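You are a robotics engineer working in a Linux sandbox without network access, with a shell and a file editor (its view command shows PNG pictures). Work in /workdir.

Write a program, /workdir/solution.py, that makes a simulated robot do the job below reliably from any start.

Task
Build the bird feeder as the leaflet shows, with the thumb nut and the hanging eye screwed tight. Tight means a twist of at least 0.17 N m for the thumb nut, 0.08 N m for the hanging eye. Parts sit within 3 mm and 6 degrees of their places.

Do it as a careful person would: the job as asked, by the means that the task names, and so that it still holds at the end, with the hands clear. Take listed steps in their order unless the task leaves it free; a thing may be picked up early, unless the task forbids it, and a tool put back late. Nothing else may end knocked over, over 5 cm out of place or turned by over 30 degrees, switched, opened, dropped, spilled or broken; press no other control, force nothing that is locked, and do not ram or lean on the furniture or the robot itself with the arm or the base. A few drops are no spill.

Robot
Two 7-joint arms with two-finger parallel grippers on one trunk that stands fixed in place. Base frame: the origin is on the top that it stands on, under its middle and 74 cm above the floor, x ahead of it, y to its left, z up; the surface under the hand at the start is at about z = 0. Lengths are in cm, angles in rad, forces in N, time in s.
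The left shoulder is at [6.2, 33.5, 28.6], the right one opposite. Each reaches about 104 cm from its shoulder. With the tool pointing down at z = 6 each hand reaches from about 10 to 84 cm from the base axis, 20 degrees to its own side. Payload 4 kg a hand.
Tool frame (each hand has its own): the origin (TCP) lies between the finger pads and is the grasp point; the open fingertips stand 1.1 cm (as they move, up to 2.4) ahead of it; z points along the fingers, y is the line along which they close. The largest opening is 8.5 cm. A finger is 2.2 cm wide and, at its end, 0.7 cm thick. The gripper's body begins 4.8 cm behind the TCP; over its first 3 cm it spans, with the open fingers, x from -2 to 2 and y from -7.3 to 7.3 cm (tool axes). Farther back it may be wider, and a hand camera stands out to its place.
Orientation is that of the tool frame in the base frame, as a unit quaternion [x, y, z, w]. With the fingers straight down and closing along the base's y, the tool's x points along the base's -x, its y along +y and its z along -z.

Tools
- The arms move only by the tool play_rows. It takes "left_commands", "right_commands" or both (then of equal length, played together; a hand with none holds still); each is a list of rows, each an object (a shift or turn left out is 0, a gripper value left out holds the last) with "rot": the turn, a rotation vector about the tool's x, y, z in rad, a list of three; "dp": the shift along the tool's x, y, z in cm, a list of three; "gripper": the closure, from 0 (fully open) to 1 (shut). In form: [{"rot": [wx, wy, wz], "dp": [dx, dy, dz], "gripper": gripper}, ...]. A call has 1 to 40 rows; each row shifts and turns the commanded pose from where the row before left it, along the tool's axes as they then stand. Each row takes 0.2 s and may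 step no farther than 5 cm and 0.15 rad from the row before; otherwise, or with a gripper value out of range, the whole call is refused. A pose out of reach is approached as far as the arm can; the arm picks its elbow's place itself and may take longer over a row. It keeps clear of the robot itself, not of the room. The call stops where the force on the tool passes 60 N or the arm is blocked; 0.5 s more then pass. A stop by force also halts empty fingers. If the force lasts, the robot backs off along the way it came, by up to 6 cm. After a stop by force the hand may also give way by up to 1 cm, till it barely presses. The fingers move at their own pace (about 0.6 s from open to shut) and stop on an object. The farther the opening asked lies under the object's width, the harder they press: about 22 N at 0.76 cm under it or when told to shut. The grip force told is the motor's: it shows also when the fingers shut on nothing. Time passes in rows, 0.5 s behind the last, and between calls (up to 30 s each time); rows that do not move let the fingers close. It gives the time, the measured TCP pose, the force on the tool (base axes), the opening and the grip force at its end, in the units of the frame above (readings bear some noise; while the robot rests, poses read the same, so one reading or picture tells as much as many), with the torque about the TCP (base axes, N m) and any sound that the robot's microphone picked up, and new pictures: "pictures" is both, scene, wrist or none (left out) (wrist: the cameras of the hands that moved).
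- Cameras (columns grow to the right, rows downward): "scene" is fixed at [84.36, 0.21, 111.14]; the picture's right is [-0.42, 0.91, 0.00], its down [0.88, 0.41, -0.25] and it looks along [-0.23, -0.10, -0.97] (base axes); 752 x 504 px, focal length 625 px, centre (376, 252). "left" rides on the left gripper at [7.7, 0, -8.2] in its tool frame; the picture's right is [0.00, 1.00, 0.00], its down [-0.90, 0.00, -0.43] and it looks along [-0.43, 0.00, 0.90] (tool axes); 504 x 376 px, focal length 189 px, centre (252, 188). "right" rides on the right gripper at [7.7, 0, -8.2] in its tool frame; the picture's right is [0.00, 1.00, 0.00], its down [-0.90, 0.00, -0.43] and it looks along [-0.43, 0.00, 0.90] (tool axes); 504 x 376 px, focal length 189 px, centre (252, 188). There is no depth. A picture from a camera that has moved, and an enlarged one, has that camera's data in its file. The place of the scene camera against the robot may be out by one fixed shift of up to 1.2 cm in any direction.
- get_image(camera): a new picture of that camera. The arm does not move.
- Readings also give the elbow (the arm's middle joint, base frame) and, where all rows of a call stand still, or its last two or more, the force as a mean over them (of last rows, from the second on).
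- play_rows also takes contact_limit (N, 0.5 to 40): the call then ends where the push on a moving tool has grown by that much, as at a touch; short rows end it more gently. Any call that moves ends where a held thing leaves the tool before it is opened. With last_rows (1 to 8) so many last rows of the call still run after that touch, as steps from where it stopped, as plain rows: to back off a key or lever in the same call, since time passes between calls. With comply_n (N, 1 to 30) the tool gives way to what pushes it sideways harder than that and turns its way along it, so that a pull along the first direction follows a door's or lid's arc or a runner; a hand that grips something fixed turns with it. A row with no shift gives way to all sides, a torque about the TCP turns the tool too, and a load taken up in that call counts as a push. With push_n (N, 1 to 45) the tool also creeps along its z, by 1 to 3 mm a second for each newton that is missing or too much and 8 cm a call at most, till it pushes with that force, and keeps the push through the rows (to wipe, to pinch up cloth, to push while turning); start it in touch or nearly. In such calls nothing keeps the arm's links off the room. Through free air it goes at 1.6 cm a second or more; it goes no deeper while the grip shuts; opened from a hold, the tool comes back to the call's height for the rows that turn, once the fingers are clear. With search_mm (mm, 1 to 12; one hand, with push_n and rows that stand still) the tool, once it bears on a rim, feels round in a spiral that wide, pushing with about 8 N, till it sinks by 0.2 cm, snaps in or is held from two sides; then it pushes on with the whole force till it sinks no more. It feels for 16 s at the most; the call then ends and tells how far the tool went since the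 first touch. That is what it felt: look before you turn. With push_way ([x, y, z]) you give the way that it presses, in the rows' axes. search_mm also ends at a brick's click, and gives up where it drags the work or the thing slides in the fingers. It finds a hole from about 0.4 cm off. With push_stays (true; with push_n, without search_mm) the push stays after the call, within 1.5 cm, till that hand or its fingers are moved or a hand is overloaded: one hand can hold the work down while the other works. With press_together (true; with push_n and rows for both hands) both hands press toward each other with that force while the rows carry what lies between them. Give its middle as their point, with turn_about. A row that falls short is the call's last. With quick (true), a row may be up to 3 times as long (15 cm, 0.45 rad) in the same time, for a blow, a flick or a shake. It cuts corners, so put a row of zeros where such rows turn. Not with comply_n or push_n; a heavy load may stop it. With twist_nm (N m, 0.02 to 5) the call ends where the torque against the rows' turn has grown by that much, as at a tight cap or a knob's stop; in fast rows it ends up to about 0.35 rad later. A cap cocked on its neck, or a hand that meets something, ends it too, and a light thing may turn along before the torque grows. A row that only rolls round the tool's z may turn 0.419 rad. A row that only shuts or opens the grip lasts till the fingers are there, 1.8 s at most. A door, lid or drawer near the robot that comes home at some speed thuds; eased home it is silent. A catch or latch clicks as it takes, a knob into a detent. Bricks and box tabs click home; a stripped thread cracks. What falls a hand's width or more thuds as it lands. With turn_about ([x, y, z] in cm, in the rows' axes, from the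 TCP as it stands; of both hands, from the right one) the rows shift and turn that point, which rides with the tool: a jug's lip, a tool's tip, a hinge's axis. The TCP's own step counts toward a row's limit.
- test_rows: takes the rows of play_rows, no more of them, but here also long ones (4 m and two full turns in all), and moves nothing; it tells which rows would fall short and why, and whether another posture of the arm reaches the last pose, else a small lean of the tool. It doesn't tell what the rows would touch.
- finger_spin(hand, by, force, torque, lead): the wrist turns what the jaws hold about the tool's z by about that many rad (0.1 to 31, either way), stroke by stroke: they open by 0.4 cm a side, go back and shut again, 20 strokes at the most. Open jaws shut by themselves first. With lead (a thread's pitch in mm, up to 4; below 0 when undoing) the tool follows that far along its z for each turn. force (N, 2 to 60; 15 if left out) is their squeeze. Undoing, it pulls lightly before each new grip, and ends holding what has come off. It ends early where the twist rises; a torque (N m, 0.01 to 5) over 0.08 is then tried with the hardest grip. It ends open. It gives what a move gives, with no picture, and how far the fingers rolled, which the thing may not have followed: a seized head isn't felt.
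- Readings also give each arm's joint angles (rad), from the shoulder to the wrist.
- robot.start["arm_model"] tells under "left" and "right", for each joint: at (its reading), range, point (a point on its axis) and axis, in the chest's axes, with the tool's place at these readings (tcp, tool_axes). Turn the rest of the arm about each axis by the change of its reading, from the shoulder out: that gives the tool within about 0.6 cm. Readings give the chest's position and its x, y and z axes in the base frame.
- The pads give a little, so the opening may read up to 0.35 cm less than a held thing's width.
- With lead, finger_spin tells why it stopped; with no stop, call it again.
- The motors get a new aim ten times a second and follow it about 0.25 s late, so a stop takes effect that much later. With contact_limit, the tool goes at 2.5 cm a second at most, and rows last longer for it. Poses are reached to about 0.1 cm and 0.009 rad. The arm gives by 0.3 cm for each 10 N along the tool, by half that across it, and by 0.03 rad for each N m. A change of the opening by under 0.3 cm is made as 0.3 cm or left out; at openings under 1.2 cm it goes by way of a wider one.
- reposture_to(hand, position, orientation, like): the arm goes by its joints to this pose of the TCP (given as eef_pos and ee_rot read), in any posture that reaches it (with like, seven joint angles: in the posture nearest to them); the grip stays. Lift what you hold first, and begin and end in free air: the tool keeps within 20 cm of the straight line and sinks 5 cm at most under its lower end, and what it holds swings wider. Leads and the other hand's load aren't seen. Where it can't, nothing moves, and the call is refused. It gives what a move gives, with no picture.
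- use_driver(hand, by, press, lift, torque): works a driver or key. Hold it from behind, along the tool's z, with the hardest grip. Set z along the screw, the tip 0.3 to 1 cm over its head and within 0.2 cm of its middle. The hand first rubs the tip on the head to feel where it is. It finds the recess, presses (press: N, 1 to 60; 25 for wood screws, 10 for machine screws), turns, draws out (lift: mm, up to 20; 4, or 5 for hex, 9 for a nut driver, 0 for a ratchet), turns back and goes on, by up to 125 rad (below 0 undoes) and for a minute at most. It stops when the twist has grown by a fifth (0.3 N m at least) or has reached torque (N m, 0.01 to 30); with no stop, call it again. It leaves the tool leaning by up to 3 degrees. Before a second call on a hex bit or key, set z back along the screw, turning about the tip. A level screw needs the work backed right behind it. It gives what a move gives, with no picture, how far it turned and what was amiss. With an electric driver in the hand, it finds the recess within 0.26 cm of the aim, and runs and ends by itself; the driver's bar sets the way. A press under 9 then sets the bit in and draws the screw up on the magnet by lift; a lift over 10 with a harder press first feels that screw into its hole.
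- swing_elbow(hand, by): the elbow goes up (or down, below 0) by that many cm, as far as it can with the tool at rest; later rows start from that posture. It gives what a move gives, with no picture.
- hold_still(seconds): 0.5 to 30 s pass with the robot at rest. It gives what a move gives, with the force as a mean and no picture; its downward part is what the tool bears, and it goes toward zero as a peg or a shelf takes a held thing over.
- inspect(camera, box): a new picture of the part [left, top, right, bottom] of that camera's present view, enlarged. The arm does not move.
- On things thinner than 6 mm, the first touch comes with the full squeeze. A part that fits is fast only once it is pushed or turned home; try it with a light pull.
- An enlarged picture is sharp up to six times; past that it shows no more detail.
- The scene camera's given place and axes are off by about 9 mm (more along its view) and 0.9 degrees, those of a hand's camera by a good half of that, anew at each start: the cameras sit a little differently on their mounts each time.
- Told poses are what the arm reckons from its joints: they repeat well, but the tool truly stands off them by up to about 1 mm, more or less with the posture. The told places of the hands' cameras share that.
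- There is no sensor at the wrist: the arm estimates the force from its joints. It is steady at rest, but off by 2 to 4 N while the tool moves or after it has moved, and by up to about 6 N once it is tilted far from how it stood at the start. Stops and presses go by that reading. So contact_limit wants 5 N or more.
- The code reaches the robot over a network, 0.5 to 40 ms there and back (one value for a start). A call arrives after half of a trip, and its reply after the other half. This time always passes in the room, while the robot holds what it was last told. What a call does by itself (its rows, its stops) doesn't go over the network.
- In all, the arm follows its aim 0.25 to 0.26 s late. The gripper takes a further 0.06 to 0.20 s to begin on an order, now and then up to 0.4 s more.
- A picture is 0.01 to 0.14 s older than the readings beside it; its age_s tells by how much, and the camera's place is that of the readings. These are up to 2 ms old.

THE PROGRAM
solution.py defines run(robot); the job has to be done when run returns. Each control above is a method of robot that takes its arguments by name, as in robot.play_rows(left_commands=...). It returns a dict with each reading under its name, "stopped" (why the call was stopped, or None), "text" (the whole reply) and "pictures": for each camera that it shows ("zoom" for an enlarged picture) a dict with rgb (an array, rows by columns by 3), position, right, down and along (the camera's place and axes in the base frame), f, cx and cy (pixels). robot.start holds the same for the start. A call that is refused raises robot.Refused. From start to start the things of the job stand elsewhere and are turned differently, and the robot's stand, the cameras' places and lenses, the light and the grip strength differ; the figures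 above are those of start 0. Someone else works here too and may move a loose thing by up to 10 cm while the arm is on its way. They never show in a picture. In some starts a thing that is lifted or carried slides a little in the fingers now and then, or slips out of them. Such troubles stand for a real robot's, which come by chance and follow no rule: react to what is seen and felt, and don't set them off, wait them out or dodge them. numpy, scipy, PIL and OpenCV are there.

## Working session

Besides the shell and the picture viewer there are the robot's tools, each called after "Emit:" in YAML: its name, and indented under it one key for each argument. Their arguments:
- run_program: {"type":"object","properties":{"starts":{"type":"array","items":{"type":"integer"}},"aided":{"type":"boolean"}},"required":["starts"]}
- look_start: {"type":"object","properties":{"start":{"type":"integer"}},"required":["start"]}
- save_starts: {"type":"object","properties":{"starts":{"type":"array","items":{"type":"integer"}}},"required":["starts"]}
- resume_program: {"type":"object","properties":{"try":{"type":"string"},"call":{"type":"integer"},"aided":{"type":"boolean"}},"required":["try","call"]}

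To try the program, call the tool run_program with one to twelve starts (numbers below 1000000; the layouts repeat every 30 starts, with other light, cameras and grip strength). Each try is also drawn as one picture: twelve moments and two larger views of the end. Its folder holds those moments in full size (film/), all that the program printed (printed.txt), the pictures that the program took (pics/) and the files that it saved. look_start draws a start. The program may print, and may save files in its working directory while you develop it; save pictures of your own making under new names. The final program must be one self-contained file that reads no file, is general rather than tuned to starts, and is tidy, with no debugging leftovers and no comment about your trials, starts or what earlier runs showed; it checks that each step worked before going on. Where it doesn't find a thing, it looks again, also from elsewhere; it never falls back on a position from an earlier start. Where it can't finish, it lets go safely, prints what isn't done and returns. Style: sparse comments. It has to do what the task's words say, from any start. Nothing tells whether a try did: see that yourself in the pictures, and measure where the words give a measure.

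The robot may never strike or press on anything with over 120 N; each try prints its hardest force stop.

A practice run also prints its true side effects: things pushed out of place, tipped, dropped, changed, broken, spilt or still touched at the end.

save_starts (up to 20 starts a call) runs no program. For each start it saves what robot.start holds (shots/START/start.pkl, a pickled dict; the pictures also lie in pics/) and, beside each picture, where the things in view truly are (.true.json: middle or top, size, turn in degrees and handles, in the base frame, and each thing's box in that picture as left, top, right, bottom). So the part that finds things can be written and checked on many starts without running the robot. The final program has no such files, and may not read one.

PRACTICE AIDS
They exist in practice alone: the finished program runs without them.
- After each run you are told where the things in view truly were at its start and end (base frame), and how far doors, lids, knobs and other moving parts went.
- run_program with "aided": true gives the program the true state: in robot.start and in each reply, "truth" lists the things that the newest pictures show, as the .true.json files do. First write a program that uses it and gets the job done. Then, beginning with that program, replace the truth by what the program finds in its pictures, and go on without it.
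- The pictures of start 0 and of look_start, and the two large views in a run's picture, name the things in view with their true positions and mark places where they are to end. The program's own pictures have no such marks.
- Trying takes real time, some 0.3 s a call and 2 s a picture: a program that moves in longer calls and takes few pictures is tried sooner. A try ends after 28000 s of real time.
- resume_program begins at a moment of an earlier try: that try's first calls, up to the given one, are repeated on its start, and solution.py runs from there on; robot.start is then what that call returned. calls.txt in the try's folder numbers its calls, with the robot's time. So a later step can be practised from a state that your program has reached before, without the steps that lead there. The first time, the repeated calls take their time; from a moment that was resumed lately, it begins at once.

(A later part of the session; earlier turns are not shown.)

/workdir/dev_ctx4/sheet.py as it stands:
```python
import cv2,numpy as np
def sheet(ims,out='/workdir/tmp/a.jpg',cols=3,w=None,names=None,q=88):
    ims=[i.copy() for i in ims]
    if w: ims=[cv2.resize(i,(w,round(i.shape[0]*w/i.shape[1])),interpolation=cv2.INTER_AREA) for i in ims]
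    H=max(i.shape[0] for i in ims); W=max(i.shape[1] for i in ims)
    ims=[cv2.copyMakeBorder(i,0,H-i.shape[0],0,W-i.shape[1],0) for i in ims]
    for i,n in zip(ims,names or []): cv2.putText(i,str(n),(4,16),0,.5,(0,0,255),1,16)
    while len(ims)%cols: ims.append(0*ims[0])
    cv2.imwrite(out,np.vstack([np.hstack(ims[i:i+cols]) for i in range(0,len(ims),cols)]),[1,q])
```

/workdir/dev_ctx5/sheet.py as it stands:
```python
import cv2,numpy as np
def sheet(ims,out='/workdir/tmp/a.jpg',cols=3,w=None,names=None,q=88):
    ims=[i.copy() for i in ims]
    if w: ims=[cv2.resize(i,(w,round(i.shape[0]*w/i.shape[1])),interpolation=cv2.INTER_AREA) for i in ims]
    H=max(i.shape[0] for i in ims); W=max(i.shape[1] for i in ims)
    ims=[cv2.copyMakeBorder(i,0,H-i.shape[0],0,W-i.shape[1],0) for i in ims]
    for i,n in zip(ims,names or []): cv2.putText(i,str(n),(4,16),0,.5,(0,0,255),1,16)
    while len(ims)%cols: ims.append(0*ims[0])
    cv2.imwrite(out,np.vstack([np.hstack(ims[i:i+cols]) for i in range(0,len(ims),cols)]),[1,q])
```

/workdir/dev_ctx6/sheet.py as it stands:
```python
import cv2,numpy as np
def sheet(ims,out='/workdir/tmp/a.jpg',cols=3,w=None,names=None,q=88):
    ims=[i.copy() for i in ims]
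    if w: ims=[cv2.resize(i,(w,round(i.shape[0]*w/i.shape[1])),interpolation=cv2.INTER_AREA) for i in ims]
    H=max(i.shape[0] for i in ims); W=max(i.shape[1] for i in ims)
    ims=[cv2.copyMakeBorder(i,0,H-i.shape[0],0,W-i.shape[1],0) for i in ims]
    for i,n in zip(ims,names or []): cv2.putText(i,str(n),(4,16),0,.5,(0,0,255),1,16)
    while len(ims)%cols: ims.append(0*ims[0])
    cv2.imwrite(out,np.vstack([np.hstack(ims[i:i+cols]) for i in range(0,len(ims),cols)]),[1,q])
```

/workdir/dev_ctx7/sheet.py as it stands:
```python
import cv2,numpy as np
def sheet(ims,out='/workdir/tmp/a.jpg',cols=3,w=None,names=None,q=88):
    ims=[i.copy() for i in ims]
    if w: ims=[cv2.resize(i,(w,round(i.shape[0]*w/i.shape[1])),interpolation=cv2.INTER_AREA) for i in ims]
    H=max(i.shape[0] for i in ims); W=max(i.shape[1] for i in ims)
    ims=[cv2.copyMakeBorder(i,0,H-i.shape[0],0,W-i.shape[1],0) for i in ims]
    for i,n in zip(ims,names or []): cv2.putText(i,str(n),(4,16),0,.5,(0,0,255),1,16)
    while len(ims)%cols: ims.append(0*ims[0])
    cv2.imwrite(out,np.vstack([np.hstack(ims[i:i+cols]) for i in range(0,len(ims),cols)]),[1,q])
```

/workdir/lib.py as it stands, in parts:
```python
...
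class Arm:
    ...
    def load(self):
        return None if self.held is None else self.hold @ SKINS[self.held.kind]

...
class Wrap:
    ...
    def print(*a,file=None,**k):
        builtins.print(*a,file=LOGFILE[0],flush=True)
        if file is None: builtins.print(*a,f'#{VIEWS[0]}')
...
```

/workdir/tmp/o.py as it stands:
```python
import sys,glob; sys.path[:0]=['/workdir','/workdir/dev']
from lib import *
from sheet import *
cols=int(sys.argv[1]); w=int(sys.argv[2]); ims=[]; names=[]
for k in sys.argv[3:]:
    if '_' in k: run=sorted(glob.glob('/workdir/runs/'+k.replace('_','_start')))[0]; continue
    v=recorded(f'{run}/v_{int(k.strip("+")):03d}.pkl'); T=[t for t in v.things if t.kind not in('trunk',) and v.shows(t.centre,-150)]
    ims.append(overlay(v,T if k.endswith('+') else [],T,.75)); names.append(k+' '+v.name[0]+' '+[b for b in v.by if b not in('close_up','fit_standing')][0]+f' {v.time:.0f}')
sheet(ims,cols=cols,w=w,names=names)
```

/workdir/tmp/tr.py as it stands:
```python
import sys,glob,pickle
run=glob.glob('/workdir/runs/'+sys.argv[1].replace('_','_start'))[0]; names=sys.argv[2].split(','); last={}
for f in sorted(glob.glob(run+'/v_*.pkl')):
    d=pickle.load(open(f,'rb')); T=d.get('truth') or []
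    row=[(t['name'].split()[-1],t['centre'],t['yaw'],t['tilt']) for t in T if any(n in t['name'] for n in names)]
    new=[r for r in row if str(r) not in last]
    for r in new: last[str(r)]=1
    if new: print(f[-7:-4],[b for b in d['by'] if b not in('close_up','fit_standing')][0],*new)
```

Emit:
run_program:
  starts: [0,5,10,12,14,15,17,18]
  aided: true

```text
start 0: the program ran to its end; ended at 882 s after 674 calls; force stops 0; side effects: none; picture: runs/036_start0/film.png
truly, at the start (base frame, cm): feeder base middle [47.5, -17.2, 11.3], turned -43.0 degrees; perch middle [85.2, -30.1, 2.3], turned -78.0 degrees; perch middle [68.1, 5.2, 2.3], turned -7.0 degrees; perch middle [67.9, -30.4, 2.3], turned 50.0 degrees; perch middle [73.5, -0.9, 2.3], turned 155.0 degrees; seed cone middle [35.8, 0.7, 1.4], turned 155.0 degrees; port ring middle [66.7, -5.0, 1.6], turned -46.0 degrees; seed tube middle [33.3, 25.3, 2.8], turned 78.0 degrees; seed tube middle [54.8, 14.9, 2.8], turned 122.0 degrees; feeder roof middle [80.5, -39.8, 2.3], turned -142.0 degrees; thumb nut middle [47.5, 9.7, 0.8], turned -28.0 degrees; hanging eye middle [57.3, -36.9, 0.8], turned -123.0 degrees; leaflet middle [38.5, -49.9, 13.3], turned 129.0 degrees; perch holder middle [64.3, -20.5, 1.1], turned 135.0 degrees
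truly, at the end (base frame, cm): feeder base middle [47.4, -17.2, 11.3], turned -44.0 degrees; perch middle [47.6, -23.5, 3.1], turned 1.0 degrees; perch middle [47.4, -11.0, 3.1], turned 1.0 degrees; perch middle [41.2, -17.3, 3.1], turned 91.0 degrees; perch middle [53.7, -17.1, 3.1], turned -89.0 degrees; seed cone middle [47.5, -17.2, 2.9], turned 142.0 degrees; port ring middle [47.5, -17.2, 9.7], turned -46.0 degrees; seed tube middle [47.4, -17.2, 6.0], turned 57.0 degrees; port ring middle [47.4, -17.2, 2.4], turned 51.0 degrees; seed tube middle [47.5, -17.3, 13.3], turned 137.0 degrees; feeder roof middle [47.5, -17.2, 17.7], turned -157.0 degrees; thumb nut middle [47.4, -17.2, 20.7], turned -60.0 degrees; hanging eye middle [47.4, -17.2, 23.8], turned -119.0 degrees; leaflet middle [38.5, -49.9, 13.3], turned 129.0 degrees
The feeder is built. #241

start 5: the program ran to its end; ended at 1052 s after 733 calls; force stops 0; side effects: none; picture: runs/036_start5/film.png
truly, at the start (base frame, cm): feeder base middle [47.1, -8.9, 11.3], turned -162.0 degrees; perch middle [63.6, -2.6, 2.3], turned -101.0 degrees; perch middle [75.7, -13.3, 2.3], turned 130.0 degrees; perch middle [59.2, 9.4, 2.3], turned 160.0 degrees; perch middle [86.8, -15.8, 2.3], turned -162.0 degrees; seed cone middle [18.7, -11.3, 1.4], turned 142.0 degrees; port ring middle [36.4, 5.0, 1.6], turned 70.0 degrees; seed tube middle [52.7, 17.1, 2.8], turned 117.0 degrees; port ring middle [35.7, 21.4, 1.6], turned -146.0 degrees; seed tube middle [19.1, 11.1, 2.8], turned 99.0 degrees; feeder roof middle [66.0, -39.3, 2.3], turned 158.0 degrees; thumb nut middle [28.3, -12.8, 0.8], turned -165.0 degrees; hanging eye middle [81.5, -36.0, 0.8], turned 130.0 degrees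; perch holder middle [64.3, -20.5, 1.1], turned 135.0 degrees; leaflet middle [42.6, -50.1, 13.3], turned 137.0 degrees
truly, at the end (base frame, cm): feeder base middle [47.2, -9.0, 11.3], turned -179.0 degrees; perch middle [51.7, -13.4, 3.1], turned -134.0 degrees; perch middle [51.5, -4.5, 3.1], turned 136.0 degrees; port ring middle [47.2, -9.0, 9.7], turned 1.0 degrees; seed tube middle [47.2, -9.1, 6.0], turned 104.0 degrees; port ring middle [47.2, -9.0, 2.4], turned -179.0 degrees; seed tube middle [47.2, -9.0, 13.3], turned 24.0 degrees; feeder roof middle [47.2, -9.0, 17.7], turned 144.0 degrees; thumb nut middle [47.2, -9.0, 20.7], turned 124.0 degrees; hanging eye middle [47.2, -9.0, 23.8], turned 61.0 degrees; leaflet middle [42.6, -50.1, 13.3], turned 137.0 degrees
The feeder is built. #252

start 10: the program ran to its end; ended at 965 s after 712 calls; force stops 0; side effects: none; picture: runs/036_start10/film.png
truly, at the start (base frame, cm): feeder base middle [46.8, -12.1, 11.3], turned -176.0 degrees; perch middle [68.4, 0.1, 2.3], turned -99.0 degrees; perch middle [84.1, -11.6, 2.3], turned -98.0 degrees; perch middle [57.5, 10.8, 2.3], turned 112.0 degrees; perch middle [53.5, -29.6, 2.3], turned -43.0 degrees; seed cone middle [41.3, 22.5, 1.4], turned -72.0 degrees; port ring middle [45.0, 11.3, 1.6], turned -62.0 degrees; seed tube middle [30.6, 22.6, 2.8], turned 29.0 degrees; port ring middle [56.7, 1.8, 1.6], turned -50.0 degrees; seed tube middle [29.7, 5.8, 2.8], turned 172.0 degrees; feeder roof middle [74.0, -36.1, 2.3], turned -128.0 degrees; thumb nut middle [22.9, 0.5, 0.8], turned 64.0 degrees; hanging eye middle [77.5, -18.2, 0.8], turned 58.0 degrees; leaflet middle [39.4, -42.6, 13.3], turned 140.0 degrees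; perch holder middle [64.3, -20.5, 1.1], turned 135.0 degrees
truly, at the end (base frame, cm): feeder base middle [46.9, -12.1, 11.3], turned 176.0 degrees; perch middle [51.5, -8.0, 3.1], turned 131.0 degrees; perch middle [42.8, -7.5, 3.1], turned -139.0 degrees; perch middle [42.2, -16.2, 3.1], turned 131.0 degrees; perch middle [51.0, -16.8, 3.1], turned -139.0 degrees; seed cone middle [46.8, -12.1, 2.9], turned -99.0 degrees; port ring middle [46.8, -12.1, 2.4], turned -93.0 degrees; seed tube middle [46.9, -12.1, 13.3], turned 6.0 degrees; port ring middle [46.9, -12.1, 9.7], turned -4.0 degrees; seed tube middle [46.8, -12.1, 6.0], turned 109.0 degrees; feeder roof middle [46.8, -12.1, 17.7], turned -116.0 degrees; thumb nut middle [46.9, -12.1, 20.7], turned 13.0 degrees; hanging eye middle [46.9, -12.1, 23.8], turned -17.0 degrees; leaflet middle [39.4, -42.6, 13.3], turned 140.0 degrees
Setback: the ring slipped out of the fingers. #153
The feeder is built. #247

start 12: the program ran to its end; ended at 977 s after 643 calls; force stops 0; side effects: none; picture: runs/036_start12/film.png
truly, at the start (base frame, cm): feeder base middle [48.7, -11.7, 11.3], turned 89.0 degrees; perch middle [68.9, 4.5, 2.3], turned -162.0 degrees; perch middle [82.2, -16.2, 2.3], turned 170.0 degrees; perch middle [62.9, 9.5, 2.3], turned 148.0 degrees; perch middle [65.3, -30.4, 2.3], turned -109.0 degrees; seed cone middle [13.7, -1.0, 1.4], turned 28.0 degrees; port ring middle [48.1, 15.4, 1.6], turned -111.0 degrees; seed tube middle [24.8, -14.2, 2.8], turned 26.0 degrees; port ring middle [31.3, 8.9, 1.6], turned 12.0 degrees; seed tube middle [42.7, 7.7, 2.8], turned 70.0 degrees; feeder roof middle [81.3, -37.4, 2.3], turned 174.0 degrees; thumb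 nut middle [39.1, 22.7, 0.8], turned -38.0 degrees; hanging eye middle [75.7, -22.2, 0.8], turned 175.0 degrees; perch holder middle [64.3, -20.5, 1.1], turned 135.0 degrees; leaflet middle [48.0, -47.1, 13.3], turned 129.0 degrees
truly, at the end (base frame, cm): feeder base middle [48.6, -11.8, 11.3], turned 88.0 degrees; perch middle [52.9, -16.3, 3.1], turned -137.0 degrees; perch middle [53.1, -7.6, 3.1], turned 134.0 degrees; perch middle [44.0, -16.0, 3.1], turned 132.0 degrees; perch middle [44.4, -7.2, 3.1], turned -137.0 degrees; port ring middle [48.6, -11.8, 2.4], turned 178.0 degrees; seed tube middle [48.6, -11.8, 6.0], turned 68.0 degrees; seed tube middle [48.6, -11.8, 13.3], turned 9.0 degrees; feeder roof middle [48.6, -11.8, 17.7], turned 172.0 degrees; thumb nut middle [48.6, -11.8, 20.7], turned -47.0 degrees; hanging eye middle [48.6, -11.8, 23.8], turned -106.0 degrees
The feeder is built. #230

start 14: the program ran to its end; ended at 364 s after 302 calls; force stops 0; side effects: none; picture: runs/036_start14/film.png
truly, at the start (base frame, cm): feeder base middle [50.3, -1.8, 11.3], turned -62.0 degrees; perch middle [35.7, -20.0, 2.3], turned -73.0 degrees; perch middle [81.0, -22.8, 2.3], turned 170.0 degrees; perch middle [70.1, -31.7, 2.3], turned 121.0 degrees; perch middle [61.7, -26.9, 2.3], turned -133.0 degrees; seed cone middle [35.6, 22.9, 1.4], turned 2.0 degrees; port ring middle [40.8, 12.0, 1.6], turned 143.0 degrees; seed tube middle [31.4, 10.2, 2.8], turned 42.0 degrees; port ring middle [25.7, -12.5, 1.6], turned 114.0 degrees; seed tube middle [20.5, 6.9, 2.8], turned 76.0 degrees; feeder roof middle [61.3, -42.5, 2.3], turned -131.0 degrees; thumb nut middle [12.7, -2.3, 0.8], turned 73.0 degrees;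 hanging eye middle [42.0, -30.0, 0.8], turned 144.0 degrees; leaflet middle [31.9, -49.0, 13.3], turned 148.0 degrees; perch holder middle [57.3, -20.5, 1.1], turned 135.0 degrees
truly, at the end (base frame, cm): feeder base middle [50.3, -1.8, 11.3], turned -62.0 degrees; perch middle [44.4, 0.1, 3.1], turned 73.0 degrees; perch middle [56.2, -3.6, 3.1], turned -107.0 degrees; perch middle [48.5, -7.7, 3.1], turned -17.0 degrees; perch middle [60.5, -28.2, 1.6], turned -134.0 degrees; seed cone middle [35.6, 22.9, 1.4], turned 2.0 degrees; port ring middle [40.8, 12.0, 1.6], turned 143.0 degrees; seed tube middle [31.4, 10.2, 2.8], turned 42.0 degrees; port ring middle [25.7, -12.5, 1.6], turned 114.0 degrees; seed tube middle [20.5, 6.9, 2.8], turned 76.0 degrees; feeder roof middle [61.3, -42.5, 2.3], turned -131.0 degrees; thumb nut middle [12.7, -2.3, 0.8], turned 73.0 degrees; hanging eye middle [42.0, -30.0, 0.8], turned 144.0 degrees; leaflet middle [31.9, -49.0, 13.3], turned 148.0 degrees
Setback: the perch slipped out of the fingers. #53
Setback: no way to take the perch is free. #144
Setback: no way to take the perch is free. #145
Setback: no way to take the perch is free. #146
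Setback: no way to take the perch is free. #147
Stopped: no way to take the perch is free. Not done: perch, cone, ring, tube, ring, tube, roof, nut, eye #147

start 15: the program ran to its end; ended at 878 s after 655 calls; force stops 0; side effects: none; picture: runs/036_start15/film.png
truly, at the start (base frame, cm): feeder base middle [48.6, 1.5, 11.3], turned 9.0 degrees; perch middle [38.0, -13.3, 2.3], turned 72.0 degrees; perch middle [44.1, -27.4, 2.3], turned -161.0 degrees; perch middle [73.0, -8.3, 2.3], turned 110.0 degrees; perch middle [64.9, -2.5, 2.3], turned 64.0 degrees; seed cone middle [28.2, 21.9, 1.4], turned -79.0 degrees; port ring middle [14.0, 20.7, 1.6], turned -145.0 degrees; seed tube middle [39.1, 16.5, 2.8], turned -25.0 degrees; port ring middle [22.4, 15.1, 1.6], turned -15.0 degrees; seed tube middle [29.0, 4.9, 2.8], turned 130.0 degrees; feeder roof middle [72.6, -34.6, 2.3], turned -83.0 degrees; thumb nut middle [25.5, -2.2, 0.8], turned 60.0 degrees; hanging eye middle [62.6, -20.0, 0.8], turned -106.0 degrees; perch holder middle [53.7, -17.0, 1.1], turned 135.0 degrees; leaflet middle [36.0, -46.8, 13.3], turned 129.0 degrees
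truly, at the end (base frame, cm): feeder base middle [48.9, 1.9, 11.3], turned 3.0 degrees; perch middle [53.0, 6.5, 3.1], turned -42.0 degrees; perch middle [53.5, -2.3, 3.1], turned -132.0 degrees; perch middle [44.3, 6.0, 3.1], turned 48.0 degrees; perch middle [44.8, -2.7, 3.1], turned 138.0 degrees; seed cone middle [48.9, 1.8, 2.9], turned -7.0 degrees; port ring middle [48.9, 1.9, 2.4], turned 94.0 degrees; seed tube middle [48.9, 1.9, 6.0], turned -82.0 degrees; port ring middle [48.9, 1.8, 9.7], turned -87.0 degrees; seed tube middle [48.9, 1.8, 13.3], turned 74.0 degrees; feeder roof middle [49.0, 1.9, 17.7], turned -50.0 degrees; thumb nut middle [48.9, 1.9, 20.7], turned 13.0 degrees; hanging eye middle [48.9, 1.9, 23.8], turned -128.0 degrees; leaflet middle [36.0, -46.8, 13.3], turned 129.0 degrees
Setback: something has been moved. #50
The feeder is built. #231

start 17: the program ran to its end; ended at 1219 s after 855 calls; force stops 0; side effects: none; picture: runs/036_start17/film.png
truly, at the start (base frame, cm): feeder base middle [38.9, 4.5, 11.3], turned 133.0 degrees; perch middle [74.6, -11.4, 2.3], turned -46.0 degrees; perch middle [50.4, 22.8, 2.3], turned 74.0 degrees; perch middle [72.2, -16.1, 2.3], turned -178.0 degrees; perch middle [41.2, -12.0, 2.3], turned -18.0 degrees; seed cone middle [50.8, 12.9, 1.4], turned -142.0 degrees; port ring middle [34.6, 34.7, 1.6], turned 43.0 degrees; seed tube middle [44.0, 18.6, 2.8], turned -79.0 degrees; port ring middle [32.4, 25.9, 1.6], turned -134.0 degrees; seed tube middle [26.2, 13.4, 2.8], turned -30.0 degrees; feeder roof middle [62.4, -30.0, 2.3], turned 127.0 degrees; thumb nut middle [24.7, 23.6, 0.8], turned -75.0 degrees; hanging eye middle [63.0, -13.4, 0.8], turned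 -45.0 degrees; perch holder middle [53.7, -9.9, 1.1], turned 135.0 degrees; leaflet middle [32.2, -31.9, 13.3], turned 137.0 degrees
truly, at the end (base frame, cm): feeder base middle [39.1, 4.4, 11.3], turned 129.0 degrees; perch middle [32.9, 5.1, 3.1], turned -96.0 degrees; perch middle [38.4, -1.8, 3.1], turned -6.0 degrees; perch middle [39.8, 10.6, 3.1], turned 174.0 degrees; perch middle [45.3, 3.8, 3.1], turned -96.0 degrees; seed cone middle [39.2, 4.5, 2.9], turned -159.0 degrees; port ring middle [39.1, 4.5, 9.7], turned -51.0 degrees; port ring middle [39.1, 4.4, 2.4], turned -142.0 degrees; seed tube middle [39.1, 4.4, 6.0], turned -96.0 degrees; feeder roof middle [39.1, 4.4, 17.7], turned 135.0 degrees; thumb nut middle [39.1, 4.4, 20.7], turned -112.0 degrees; hanging eye middle [39.1, 4.4, 23.8], turned -6.0 degrees
Setback: the tube slipped out of the fingers. #135
Setback: the eye slipped out of the fingers. #247
Setback: the eye slipped out of the fingers. #270
The feeder is built. #310

start 18: the program ran to its end; ended at 810 s after 603 calls; force stops 0; side effects: none; picture: runs/036_start18/film.png
truly, at the start (base frame, cm): feeder base middle [55.4, 19.8, 11.3], turned -112.0 degrees; perch middle [35.3, -1.0, 2.3], turned 35.0 degrees; perch middle [48.3, -12.8, 2.3], turned 161.0 degrees; perch middle [54.8, -6.8, 2.3], turned 103.0 degrees; perch middle [51.9, -22.7, 2.3], turned -156.0 degrees; seed cone middle [63.5, 52.4, 1.4], turned -112.0 degrees; port ring middle [43.2, 41.6, 1.6], turned -151.0 degrees; seed tube middle [37.7, 28.6, 2.8], turned -96.0 degrees; port ring middle [31.0, 57.1, 1.6], turned -79.0 degrees; seed tube middle [55.0, 42.5, 2.8], turned -83.0 degrees; feeder roof middle [38.1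, -17.6, 2.3], turned -82.0 degrees; thumb nut middle [59.6, 33.9, 0.8], turned -28.0 degrees; hanging eye middle [59.9, -12.5, 0.8], turned -82.0 degrees; leaflet middle [19.0, 4.3, 13.3], turned 89.0 degrees; perch holder middle [47.1, 2.9, 1.1], turned 92.0 degrees
truly, at the end (base frame, cm): feeder base middle [55.5, 20.0, 11.3], turned -115.0 degrees; perch middle [61.3, 22.1, 3.1], turned 110.0 degrees; perch middle [57.6, 14.1, 3.1], turned 20.0 degrees; port ring middle [55.6, 20.0, 2.4], turned -115.0 degrees; seed tube middle [55.6, 20.0, 6.0], turned -31.0 degrees; feeder roof middle [55.6, 20.0, 17.7], turned -92.0 degrees; thumb nut middle [55.5, 20.0, 20.7], turned -52.0 degrees; hanging eye middle [55.5, 20.0, 23.8], turned -161.0 degrees
The feeder is built. #220
```

```bash
cd /workdir; python3 tmp/tr.py 036_0 ring,base,tube | cut -c1-170; awk '/TAKE ring/{f=1} /TAKE roof/{f=0} f' runs/036_start0/log.txt | cut -c1-130 | grep -v "hop\|loose"
```

```text
001 complete ('base', [47.5, -17.2, 11.3], -43.0, 0) ('ring', [66.7, -5.0, 1.6], -46.0, 0) ('tube', [33.3, 25.3, 2.8], 78.0, 0) ('ring', [14.7, 11.9, 1.6], -95.0, 0) ('tu
128 grasp ('ring', [14.6, 11.7, 1.6], -94.0, 0)
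129 fit_held ('ring', [14.7, 11.7, 8.7], -94.0, 0)
130 line_up ('ring', [47.4, -17.2, 31.0], 52.0, 1)
132 fit_held ('ring', [47.5, -17.1, 26.5], 52.0, 1)
134 fit_held ('ring', [47.4, -17.1, 2.5], 52.0, 1)
135 seat_part ('ring', [47.5, -17.1, 2.4], 52.0, 0)
142 grasp ('tube', [33.3, 25.3, 2.8], 77.0, 0)
143 fit_held ('tube', [33.3, 25.3, 9.8], 77.0, 0)
144 line_up ('tube', [47.3, -17.4, 32.3], 63.0, 3)
146 fit_held ('tube', [47.3, -17.2, 27.7], 63.0, 3)
147 line_up ('tube', [47.3, -17.2, 27.8], 63.0, 3)
148 fit_held ('tube', [47.6, -17.1, 6.1], 63.0, 0)
156 grasp ('ring', [66.8, -5.0, 1.6], -46.0, 0)
157 fit_held ('ring', [66.7, -5.0, 8.7], -46.0, 0)
158 line_up ('ring', [47.3, -17.2, 31.0], -40.0, 1)
160 fit_held ('ring', [47.4, -17.3, 26.5], -40.0, 1)
162 fit_held ('ring', [47.6, -17.3, 9.7], -40.0, 1) ('tube', [47.6, -17.2, 6.0], 63.0, 0)
163 seat_part ('ring', [47.5, -17.2, 9.7], -40.0, 0) ('tube', [47.6, -17.2, 6.1], 63.0, 0)
170 grasp ('tube', [55.1, 14.9, 2.8], 122.0, 0)
171 fit_held ('tube', [55.0, 15.0, 9.8], 122.0, 0)
172 line_up ('tube', [47.6, -17.0, 32.2], 138.0, 0)
174 fit_held ('tube', [47.5, -17.0, 27.8], 138.0, 0)
176 fit_held ('ring', [47.5, -17.1, 9.7], -45.0, 0) ('tube', [47.4, -17.1, 6.0], 58.0, 0) ('ring', [47.5, -17.2, 2.4], 52.0, 0) ('tube', [47.5, -17.2, 13.3], 139.0, 0)
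177 seat_part ('tube', [47.4, -17.1, 6.1], 58.0, 0) ('tube', [47.5, -17.2, 13.4], 139.0, 0)
204 fit_held ('ring', [47.5, -17.2, 9.7], -45.0, 0) ('tube', [47.5, -17.2, 6.0], 58.0, 0) ('tube', [47.6, -17.2, 13.3], 139.0, 0)
205 screw ('tube', [47.5, -17.1, 6.0], 58.0, 0)
240 screw ('base', [47.4, -17.2, 11.3], -44.0, 0) ('ring', [47.5, -17.2, 9.7], -46.0, 0) ('tube', [47.4, -17.2, 6.0], 57.0, 0) ('ring', [47.4, -17.2, 2.4], 51.0, 0) ('tub
   TAKE ring right [67. -5.  2.] False 1.0 291.4 #117
   port 43.8 1.41 #121
   -- call 262 t 309.4 #121
   TAKE ring right [15. 12.  2.] False 1.0 309.4 #123
   port -4.9 1.0 #126
   port 0.4 1.0 #127
   closed 5.89 0.77 [0.03 0.17 0.05] #128
   hold 0.74 [-0.   -0.   -0.01] [ 0.   0.1 -0. ] 5.89 #129
   -- call 277 t 324.2 #129
   base 0.91 [ 0.054  0.006 -0.017] #131
   hold 0.69 [0.06 0.   0.04] [-0.  -0.1  0. ] 5.89 #132
   base 0.92 [-0.002 -0.003 -0.018] #133
   lower [ 0.08 -0.1   0.06] [ 1.5 -1.2  3.1] #133
   lower [ 0.07 -0.05 -0.02] [ 1.3 -4.1  7.8] #133
   hold 0.67 [-0.   -0.01 -0.04] [ 0.  -0.6 -0. ] 5.89 #134
   after 0.82 [ 0.01 -0.02 -0.11] 0.4 t 353.1 #135
   -- call 297 t 353.1 #135
   TAKE tube right [33. 25.  3.] False 1.0 353.1 #137
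   closed 4.87 0.77 [ 0.   -0.03  0.01] #142
   hold 0.84 [ 0.   -0.   -0.01] [-0.   0.1  0. ] 4.87 #143
   -- call 316 t 377.3 #143
   base 0.91 [-0.006  0.131 -0.007] #145
   hold 0.84 [-0.07  0.03  0.16] [-0.1 -3.5  0.2] 4.84 #146
   base 0.93 [-0.005  0.02  -0.035] #147
   lower [ 0.02  0.02 -0.11] [ 1.2  1.5 -1.7] #147
   lower [0.07 0.03 0.03] [-0.8  0.3  3.1] #147
   hold 0.81 [ 0.   -0.   -0.02] [ 0.   0.1 -0. ] 4.84 #148
   after 0.86 [ 0.11 -0.06  0.06] 0.3 t 402.8 #149
   -- call 334 t 402.8 #149
   TAKE ring right [67. -5.  2.] False 1.0 402.8 #151
   port -0.5 1.33 #154
   port 0.5 1.5 #155
   closed 5.89 0.72 [ 0.02 -0.09  0.06] #156
   hold 0.73 [ 0.    0.   -0.01] [-0.   0.2  0. ] 5.89 #157
   -- call 349 t 417.0 #157
   base 0.84 [ 0.019 -0.049  0.004] #159
   hold 0.72 [0.1  0.   0.07] [-0.  -0.1  0. ] 5.89 #160
   base 0.84 [0.013 0.027 0.007] #161
   lower [ 0.14  0.03 -0.15] [ 0.   0.3 -1.5] #161
   lower [ 0.12  0.01 -0.08] [-0.7  0.3 -0.7] #161
   hold 0.79 [-0.04  0.03  0.04] [-0.3 -0.3  0.4] 5.89 #162
   after 0.82 [ 0.1   0.07 -0.11] 0.7 t 438.7 #163
   -- call 367 t 438.7 #163
   TAKE tube right [55. 15.  3.] False 1.0 438.7 #165
   closed 4.99 0.76 [ 0.   -0.29  0.04] #170
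   hold 0.89 [0.02 0.   0.03] [-0.  0.  0.] 4.99 #171
   -- call 382 t 452.6 #171
   base 0.87 [-0.031  0.019 -0.004] #173
   hold 0.88 [-0.03 -0.   -0.03] [ 0.   0.1 -0. ] 4.99 #174
   base 0.89 [ 0.    -0.015 -0.018] #175
   lower [ 0.06 -0.04 -0.02] [-1.2  0.2 -1.1] #175
   lower [ 0.05 -0.04 -0.07] [-0.8  1.9  3. ] #175
   hold 0.9 [ 0.07  0.02 -0.08] [-0.   0.   0.1] 4.99 #176
   after 0.87 [ 0.05 -0.05 -0.04] 0.3 t 475.1 #177
   -- call 400 t 475.1 #177
```

```bash
cd /workdir; python3 tmp/tr.py 036_5 base | cut -c1-170; grep -h "spin" runs/036_start{5,10,15}/log.txt | cut -c1-420; for s in 5 10 15 17; do echo == $s; grep -v stopped runs/036_start$s/log.txt | tail -14 | grep "stroke\|on \|after"| cut -c1-150; done; sed -n '/slipped/,$p' runs/036_start14/log.txt | cut -c1-160 | head -30; ls runs/036_start14/state*
```

```text
001 complete ('base', [47.1, -8.9, 11.3], -162.0, 0)
209 screw ('base', [47.1, -8.9, 11.3], -163.0, 0)
251 screw ('base', [47.2, -9.0, 11.3], -179.0, 0)
   spin time: 804.9 | fingers rolled: 0.96 | strokes: 2 | stopped: the twist at the wrist rose to the torque asked for #208
   spin time: 816.0 | fingers rolled: 0.035 | strokes: 2 | stopped: the twist at the wrist rose to the torque asked for #208
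   spin time: 743.0 | fingers rolled: 0.035 | strokes: 2 | stopped: the twist at the wrist rose to the torque asked for #209
   spin time: 754.9 | fingers rolled: 0.192 | strokes: 2 | stopped: the twist at the wrist rose to the torque asked for #209
   spin time: 685.7 | fingers rolled: 0.017 | strokes: 2 | stopped: the twist at the wrist rose to the torque asked for #204
   spin time: 696.8 | fingers rolled: 0.035 | strokes: 2 | stopped: the twist at the wrist rose to the torque asked for #204
== 5
   stroke 3 True 3.14 [ 0.07  0.29 -0.14] 0.56 F[-2.6  2.2  0.5] M[ 0.29 -0.08  0.01] #250
   stroke 4 True 3.14 [ 0.07  0.28 -0.18] 0.56 F[-3.1  0.5  0.3] M[ 0.36 -0.3   0.05] #250
   stroke 5 True 3.14 [ 0.1   0.27 -0.23] 0.56 F[-3.   0.9  0.2] M[ 0.47  0.07 -0.06] #250
   stroke 6 True 3.14 [ 0.06  0.26 -0.29] 0.56 F[-0.5  1.2  0.5] M[ 0.38 -0.1   0.03] #250
   stroke 7 True 3.14 [ 0.22  0.28 -0.32] 0.56 F[1.4 0.7 0.6] M[ 0.15 -0.11  0.17] #250
   stroke 8 False 0.12 [ 0.11  0.28 -0.37] 0.56 F[-1.9  0.2 -0.2] M[ 0.28 -0.14 -0.02] #250
   on 0.56 F[0.4 2.5 0.8] M[ 0.39 -0.02  0.13] #250
   on 0.56 F[ 0.  -0.1  0.8] M[ 0.6  -0.06  0.1 ] #250
   on 0.6 F[0.9 1.3 0.8] M[ 0.21 -0.07  0.35] #250
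   on 0.6 F[ 2.1 -2.   1.1] M[ 0.44 -0.16  0.39] #250
   after 0.96 [-0.   -0.   -0.04] 0.0 t 1045.1 #252
== 10
   stroke 6 True 3.14 [ 0.11 -0.01 -0.31] 0.57 F[-0.1 -2.9  0.4] M[0.07 0.24 0.11] #245
   stroke 7 True 3.14 [ 0.12 -0.03 -0.34] 0.57 F[-0.7 -1.6  1.4] M[-0.09 -0.22  0.11] #245
   stroke 8 False 0.03 [-0.05  0.05 -0.28] 0.57 F[-1.8 -0.6  0.8] M[0.07 0.2  0.04] #245
   on 0.57 F[-4.4  2.7  1. ] M[-0.03  0.17  0.36] #245
   on 0.65 F[-2.   2.1 -0.7] M[0.03 0.16 0.69] #245
   on 0.65 F[-2.9  2.2  0.3] M[-0.26 -0.1   0.45] #245
   after 0.96 [ 0.04 -0.01 -0.05] 0.1 t 955.2 #247
== 15
   stroke 0 True 3.14 [-0.04 -0.04 -0.  ] 0.55 F[-1.3 -3.   1. ] M[ 0.15 -0.1  -0.06] #229
   stroke 1 True 3.14 [-0.03  0.04 -0.09] 0.55 F[-1.9 -6.7  1. ] M[-0.03 -0.07  0.12] #229
   stroke 2 True 3.14 [-0.01 -0.   -0.17] 0.55 F[-2.3 -5.2 -0.1] M[-0.21 -0.02 -0.02] #229
   stroke 3 True 3.14 [-0.03  0.01 -0.23] 0.55 F[-1.8 -5.1  0.8] M[-0.11 -0.15  0.01] #229
   stroke 4 True 3.14 [ 0.02  0.05 -0.33] 0.55 F[ 2.2 -0.1 -0.1] M[ 0.05 -0.07  0.  ] #229
   stroke 5 True 3.14 [-0.   -0.   -0.38] 0.55 F[3.  2.  0.8] M[-0.09  0.08 -0.02] #229
   stroke 6 True 3.14 [ 0.02  0.02 -0.44] 0.55 F[0.2 2.5 1.1] M[ 0.03 -0.04  0.1 ] #229
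   stroke 7 True 3.14 [-0.01 -0.01 -0.39] 0.55 F[ 1.  -3.9  0.2] M[ 0.08 -0.04  0.12] #229
   stroke 8 False 0.07 [-0.11 -0.13 -0.37] 0.67 F[-1.  -2.6  1.4] M[0.1  0.19 0.39] #229
   on 0.67 F[-2.3 -3.1  0.3] M[0.19 0.01 0.42] #229
   after 0.97 [-0.05 -0.02 -0.01] 0.0 t 871.3 #231
== 17
   stroke 0 True 3.14 [ 0.2   0.01 -0.01] 0.54 F[-0.5  1.1 -3. ] M[-0.2  -0.19 -0.01] #308
   stroke 1 True 3.14 [ 0.11 -0.02 -0.08] 0.54 F[-3.5 -0.1 -0.1] M[ 0.07 -0.05 -0.05] #308
   stroke 2 True 3.14 [ 0.17 -0.01 -0.23] 0.54 F[ 0.4 -2.5  0.6] M[ 0.05 -0.25  0.07] #308
   stroke 3 True 3.14 [ 0.21  0.01 -0.26] 0.54 F[-0.5 -1.8 -0.7] M[-0.15 -0.41 -0.03] #308
   stroke 4 True 3.14 [ 0.13  0.01 -0.28] 0.54 F[ 0.5 -2.   0.6] M[-0.14 -0.12  0.  ] #308
   stroke 5 True 3.14 [ 0.13 -0.   -0.31] 0.54 F[-1.  -3.   0.6] M[-0.01 -0.39 -0.03] #308
   stroke 6 True 3.14 [ 0.17  0.01 -0.4 ] 0.54 F[-0.2 -1.2 -0.3] M[-0.17 -0.38  0.  ] #308
   stroke 7 True 3.14 [ 0.13 -0.03 -0.39] 0.54 F[0.5 4.4 0.3] M[-0.14 -0.24  0.15] #308
   stroke 8 False 0.09 [-0.04  0.09 -0.37] 0.65 F[-3.1  1.8  0.3] M[ 0.19 -0.12  0.39] #308
   on 0.65 F[-1.9  2.6  0.6] M[ 0.16 -0.25  0.48] #308
   after 0.97 [ 0.01 -0.   -0.05] 0.0 t 1212.3 #310
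Setback: the perch slipped out of the fingers.
   -- call 105 t 134.1 #53
   spots perch [(0.32, 41.0, 12.0), (0.46, 56.0, -17.0), (0.43, 57.0, -16.0), (0.42, 52.0, 7.0)] #54
   confirm scene perch 0.42 0.37 [ 55.2 -19.1   0. ] 0 True #55
   confirm scene perch 0.42 0.23 [ 55.3 -18.9   0. ] 0 True #55
   confirm scene perch 0.31 0.16 [ 55.  -18.6   0. ] 0 True #55
   confirm scene perch 0.31 0.08 [ 55.1 -18.2   0. ] 0 True #55
   confirm scene perch 0.3 0.47 [ 58.4 -21.6   0.3] 86 True #55
   confirm scene perch 0.3 0.33 [ 59.  -20.9   1.5] 86 True #55
   confirm scene perch 0.41 0.29 [ 56.7 -17.6   0. ] 0 True #56
   confirm scene perch 0.4 0.26 [ 56.9 -17.4   0. ] 0 True #56
   spots perch [(0.43, 59.0, -14.0), (0.45, 56.0, -17.0), (0.44, 52.0, -21.0), (0.41, 51.0, -22.0)] #56
   confirm scene perch 0.42 0.36 [ 55.7 -18.6   0. ] 0 True #57
   confirm scene perch 0.41 0.3 [ 55.2 -19.    0. ] 0 True #57
   confirm scene perch 0.31 0.11 [ 55.  -18.7   0. ] 0 True #57
   confirm scene perch 0.31 0.12 [ 55.  -18.4   0. ] 0 True #57
   confirm scene perch 0.3 0.62 [ 58.5 -21.5   0.3] 86 True #57
   confirm scene perch 0.3 0.31 [ 59.  -20.9   1.5] 86 True #57
   confirm scene perch 0.47 0.36 [ 52.  -22.3   0. ] 0 True #58
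   confirm scene perch 0.46 0.33 [ 51.2 -21.4   0. ] 0 True #58
   confirm scene perch 0.37 0.03 [ 52. -22.   0.] 0 True #58
   confirm scene perch 0.36 0.25 [ 51.2 -22.4   0. ] 0 True #58
   confirm scene perch 0.38 0.33 [ 58.2 -16.    0. ] 0 True #59
   confirm scene perch 0.38 0.25 [ 58.1 -16.1  -0. ] 0 True #59
   confirm scene perch 0.48 0.33 [ 52.  -22.3   0. ] 0 True #60
   confirm scene perch 0.47 0.29 [ 51.1 -21.5  -0. ] 0 True #60
   confirm scene perch 0.37 0.02 [ 51.9 -22.2   0. ] 0 True #60
   confirm scene perch 0.37 0.26 [ 51.  -22.3   0. ] 0 True #60
   gone scene perch 0.29 [-0.12 -0.33  0.01] #62
   gone scene perch 0.03 [-0.12 -0.18  0.01] #63
runs/036_start14/state_081.pkl
runs/036_start14/state_103.pkl
runs/036_start14/state_105.pkl
runs/036_start14/state_136.pkl
runs/036_start14/state_150.pkl
runs/036_start14/state_164.pkl
runs/036_start14/state_175.pkl
runs/036_start14/state_189.pkl
runs/036_start14/state_201.pkl
runs/036_start14/state_215.pkl
runs/036_start14/state_230.pkl
runs/036_start14/state_244.pkl
runs/036_start14/state_255.pkl
runs/036_start14/state_269.pkl
runs/036_start14/state_296.pkl
runs/036_start14/state_297.pkl
runs/036_start14/state_298.pkl
runs/036_start14/state_299.pkl
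```

```bash
cd /workdir; cat > tmp/by.py <<'EOF'
import sys,glob,pickle,numpy as np
for run in sys.argv[1:]:
    fs=sorted(glob.glob('/workdir/runs/'+run.replace('_','_start')+'/v_*.pkl')); true=None; last=None; out=[]
    for f in fs:
        d=pickle.load(open(f,'rb'))
        true=next((t['yaw'] for t in d['truth'] or [] if 'base' in t['name']),true)
        b=[t for t in d['things'] if t[0]=='base']
        if b:
            y=round((np.degrees(np.arctan2(b[0][2][1,0],b[0][2][0,0]))-true+45)%90-45,1)
            if last is None or abs(y-last)>.5: out.append(f"{f[-7:-4]}:{y}"); last=y
    print(run,*out)
EOF
python3 tmp/by.py 036_{0,5,10,12,15,17,18}; python3 tmp/o.py 3 500 036_0 126+ 127+ 128+ 129+ 130+ 135+
```

```text
036_0 003:0.6 016:-0.0 240:1.1
036_5 003:-1.0 047:-0.4 209:0.6 251:16.6
036_10 003:-0.2 210:1.1 246:8.1
036_12 003:0.3 229:1.3
036_15 006:0.3 205:4.1 230:6.1
036_17 003:0.4 056:-0.2 126:0.4 190:-0.2 309:3.9
036_18 003:0.9 014:-0.3 219:2.9
```

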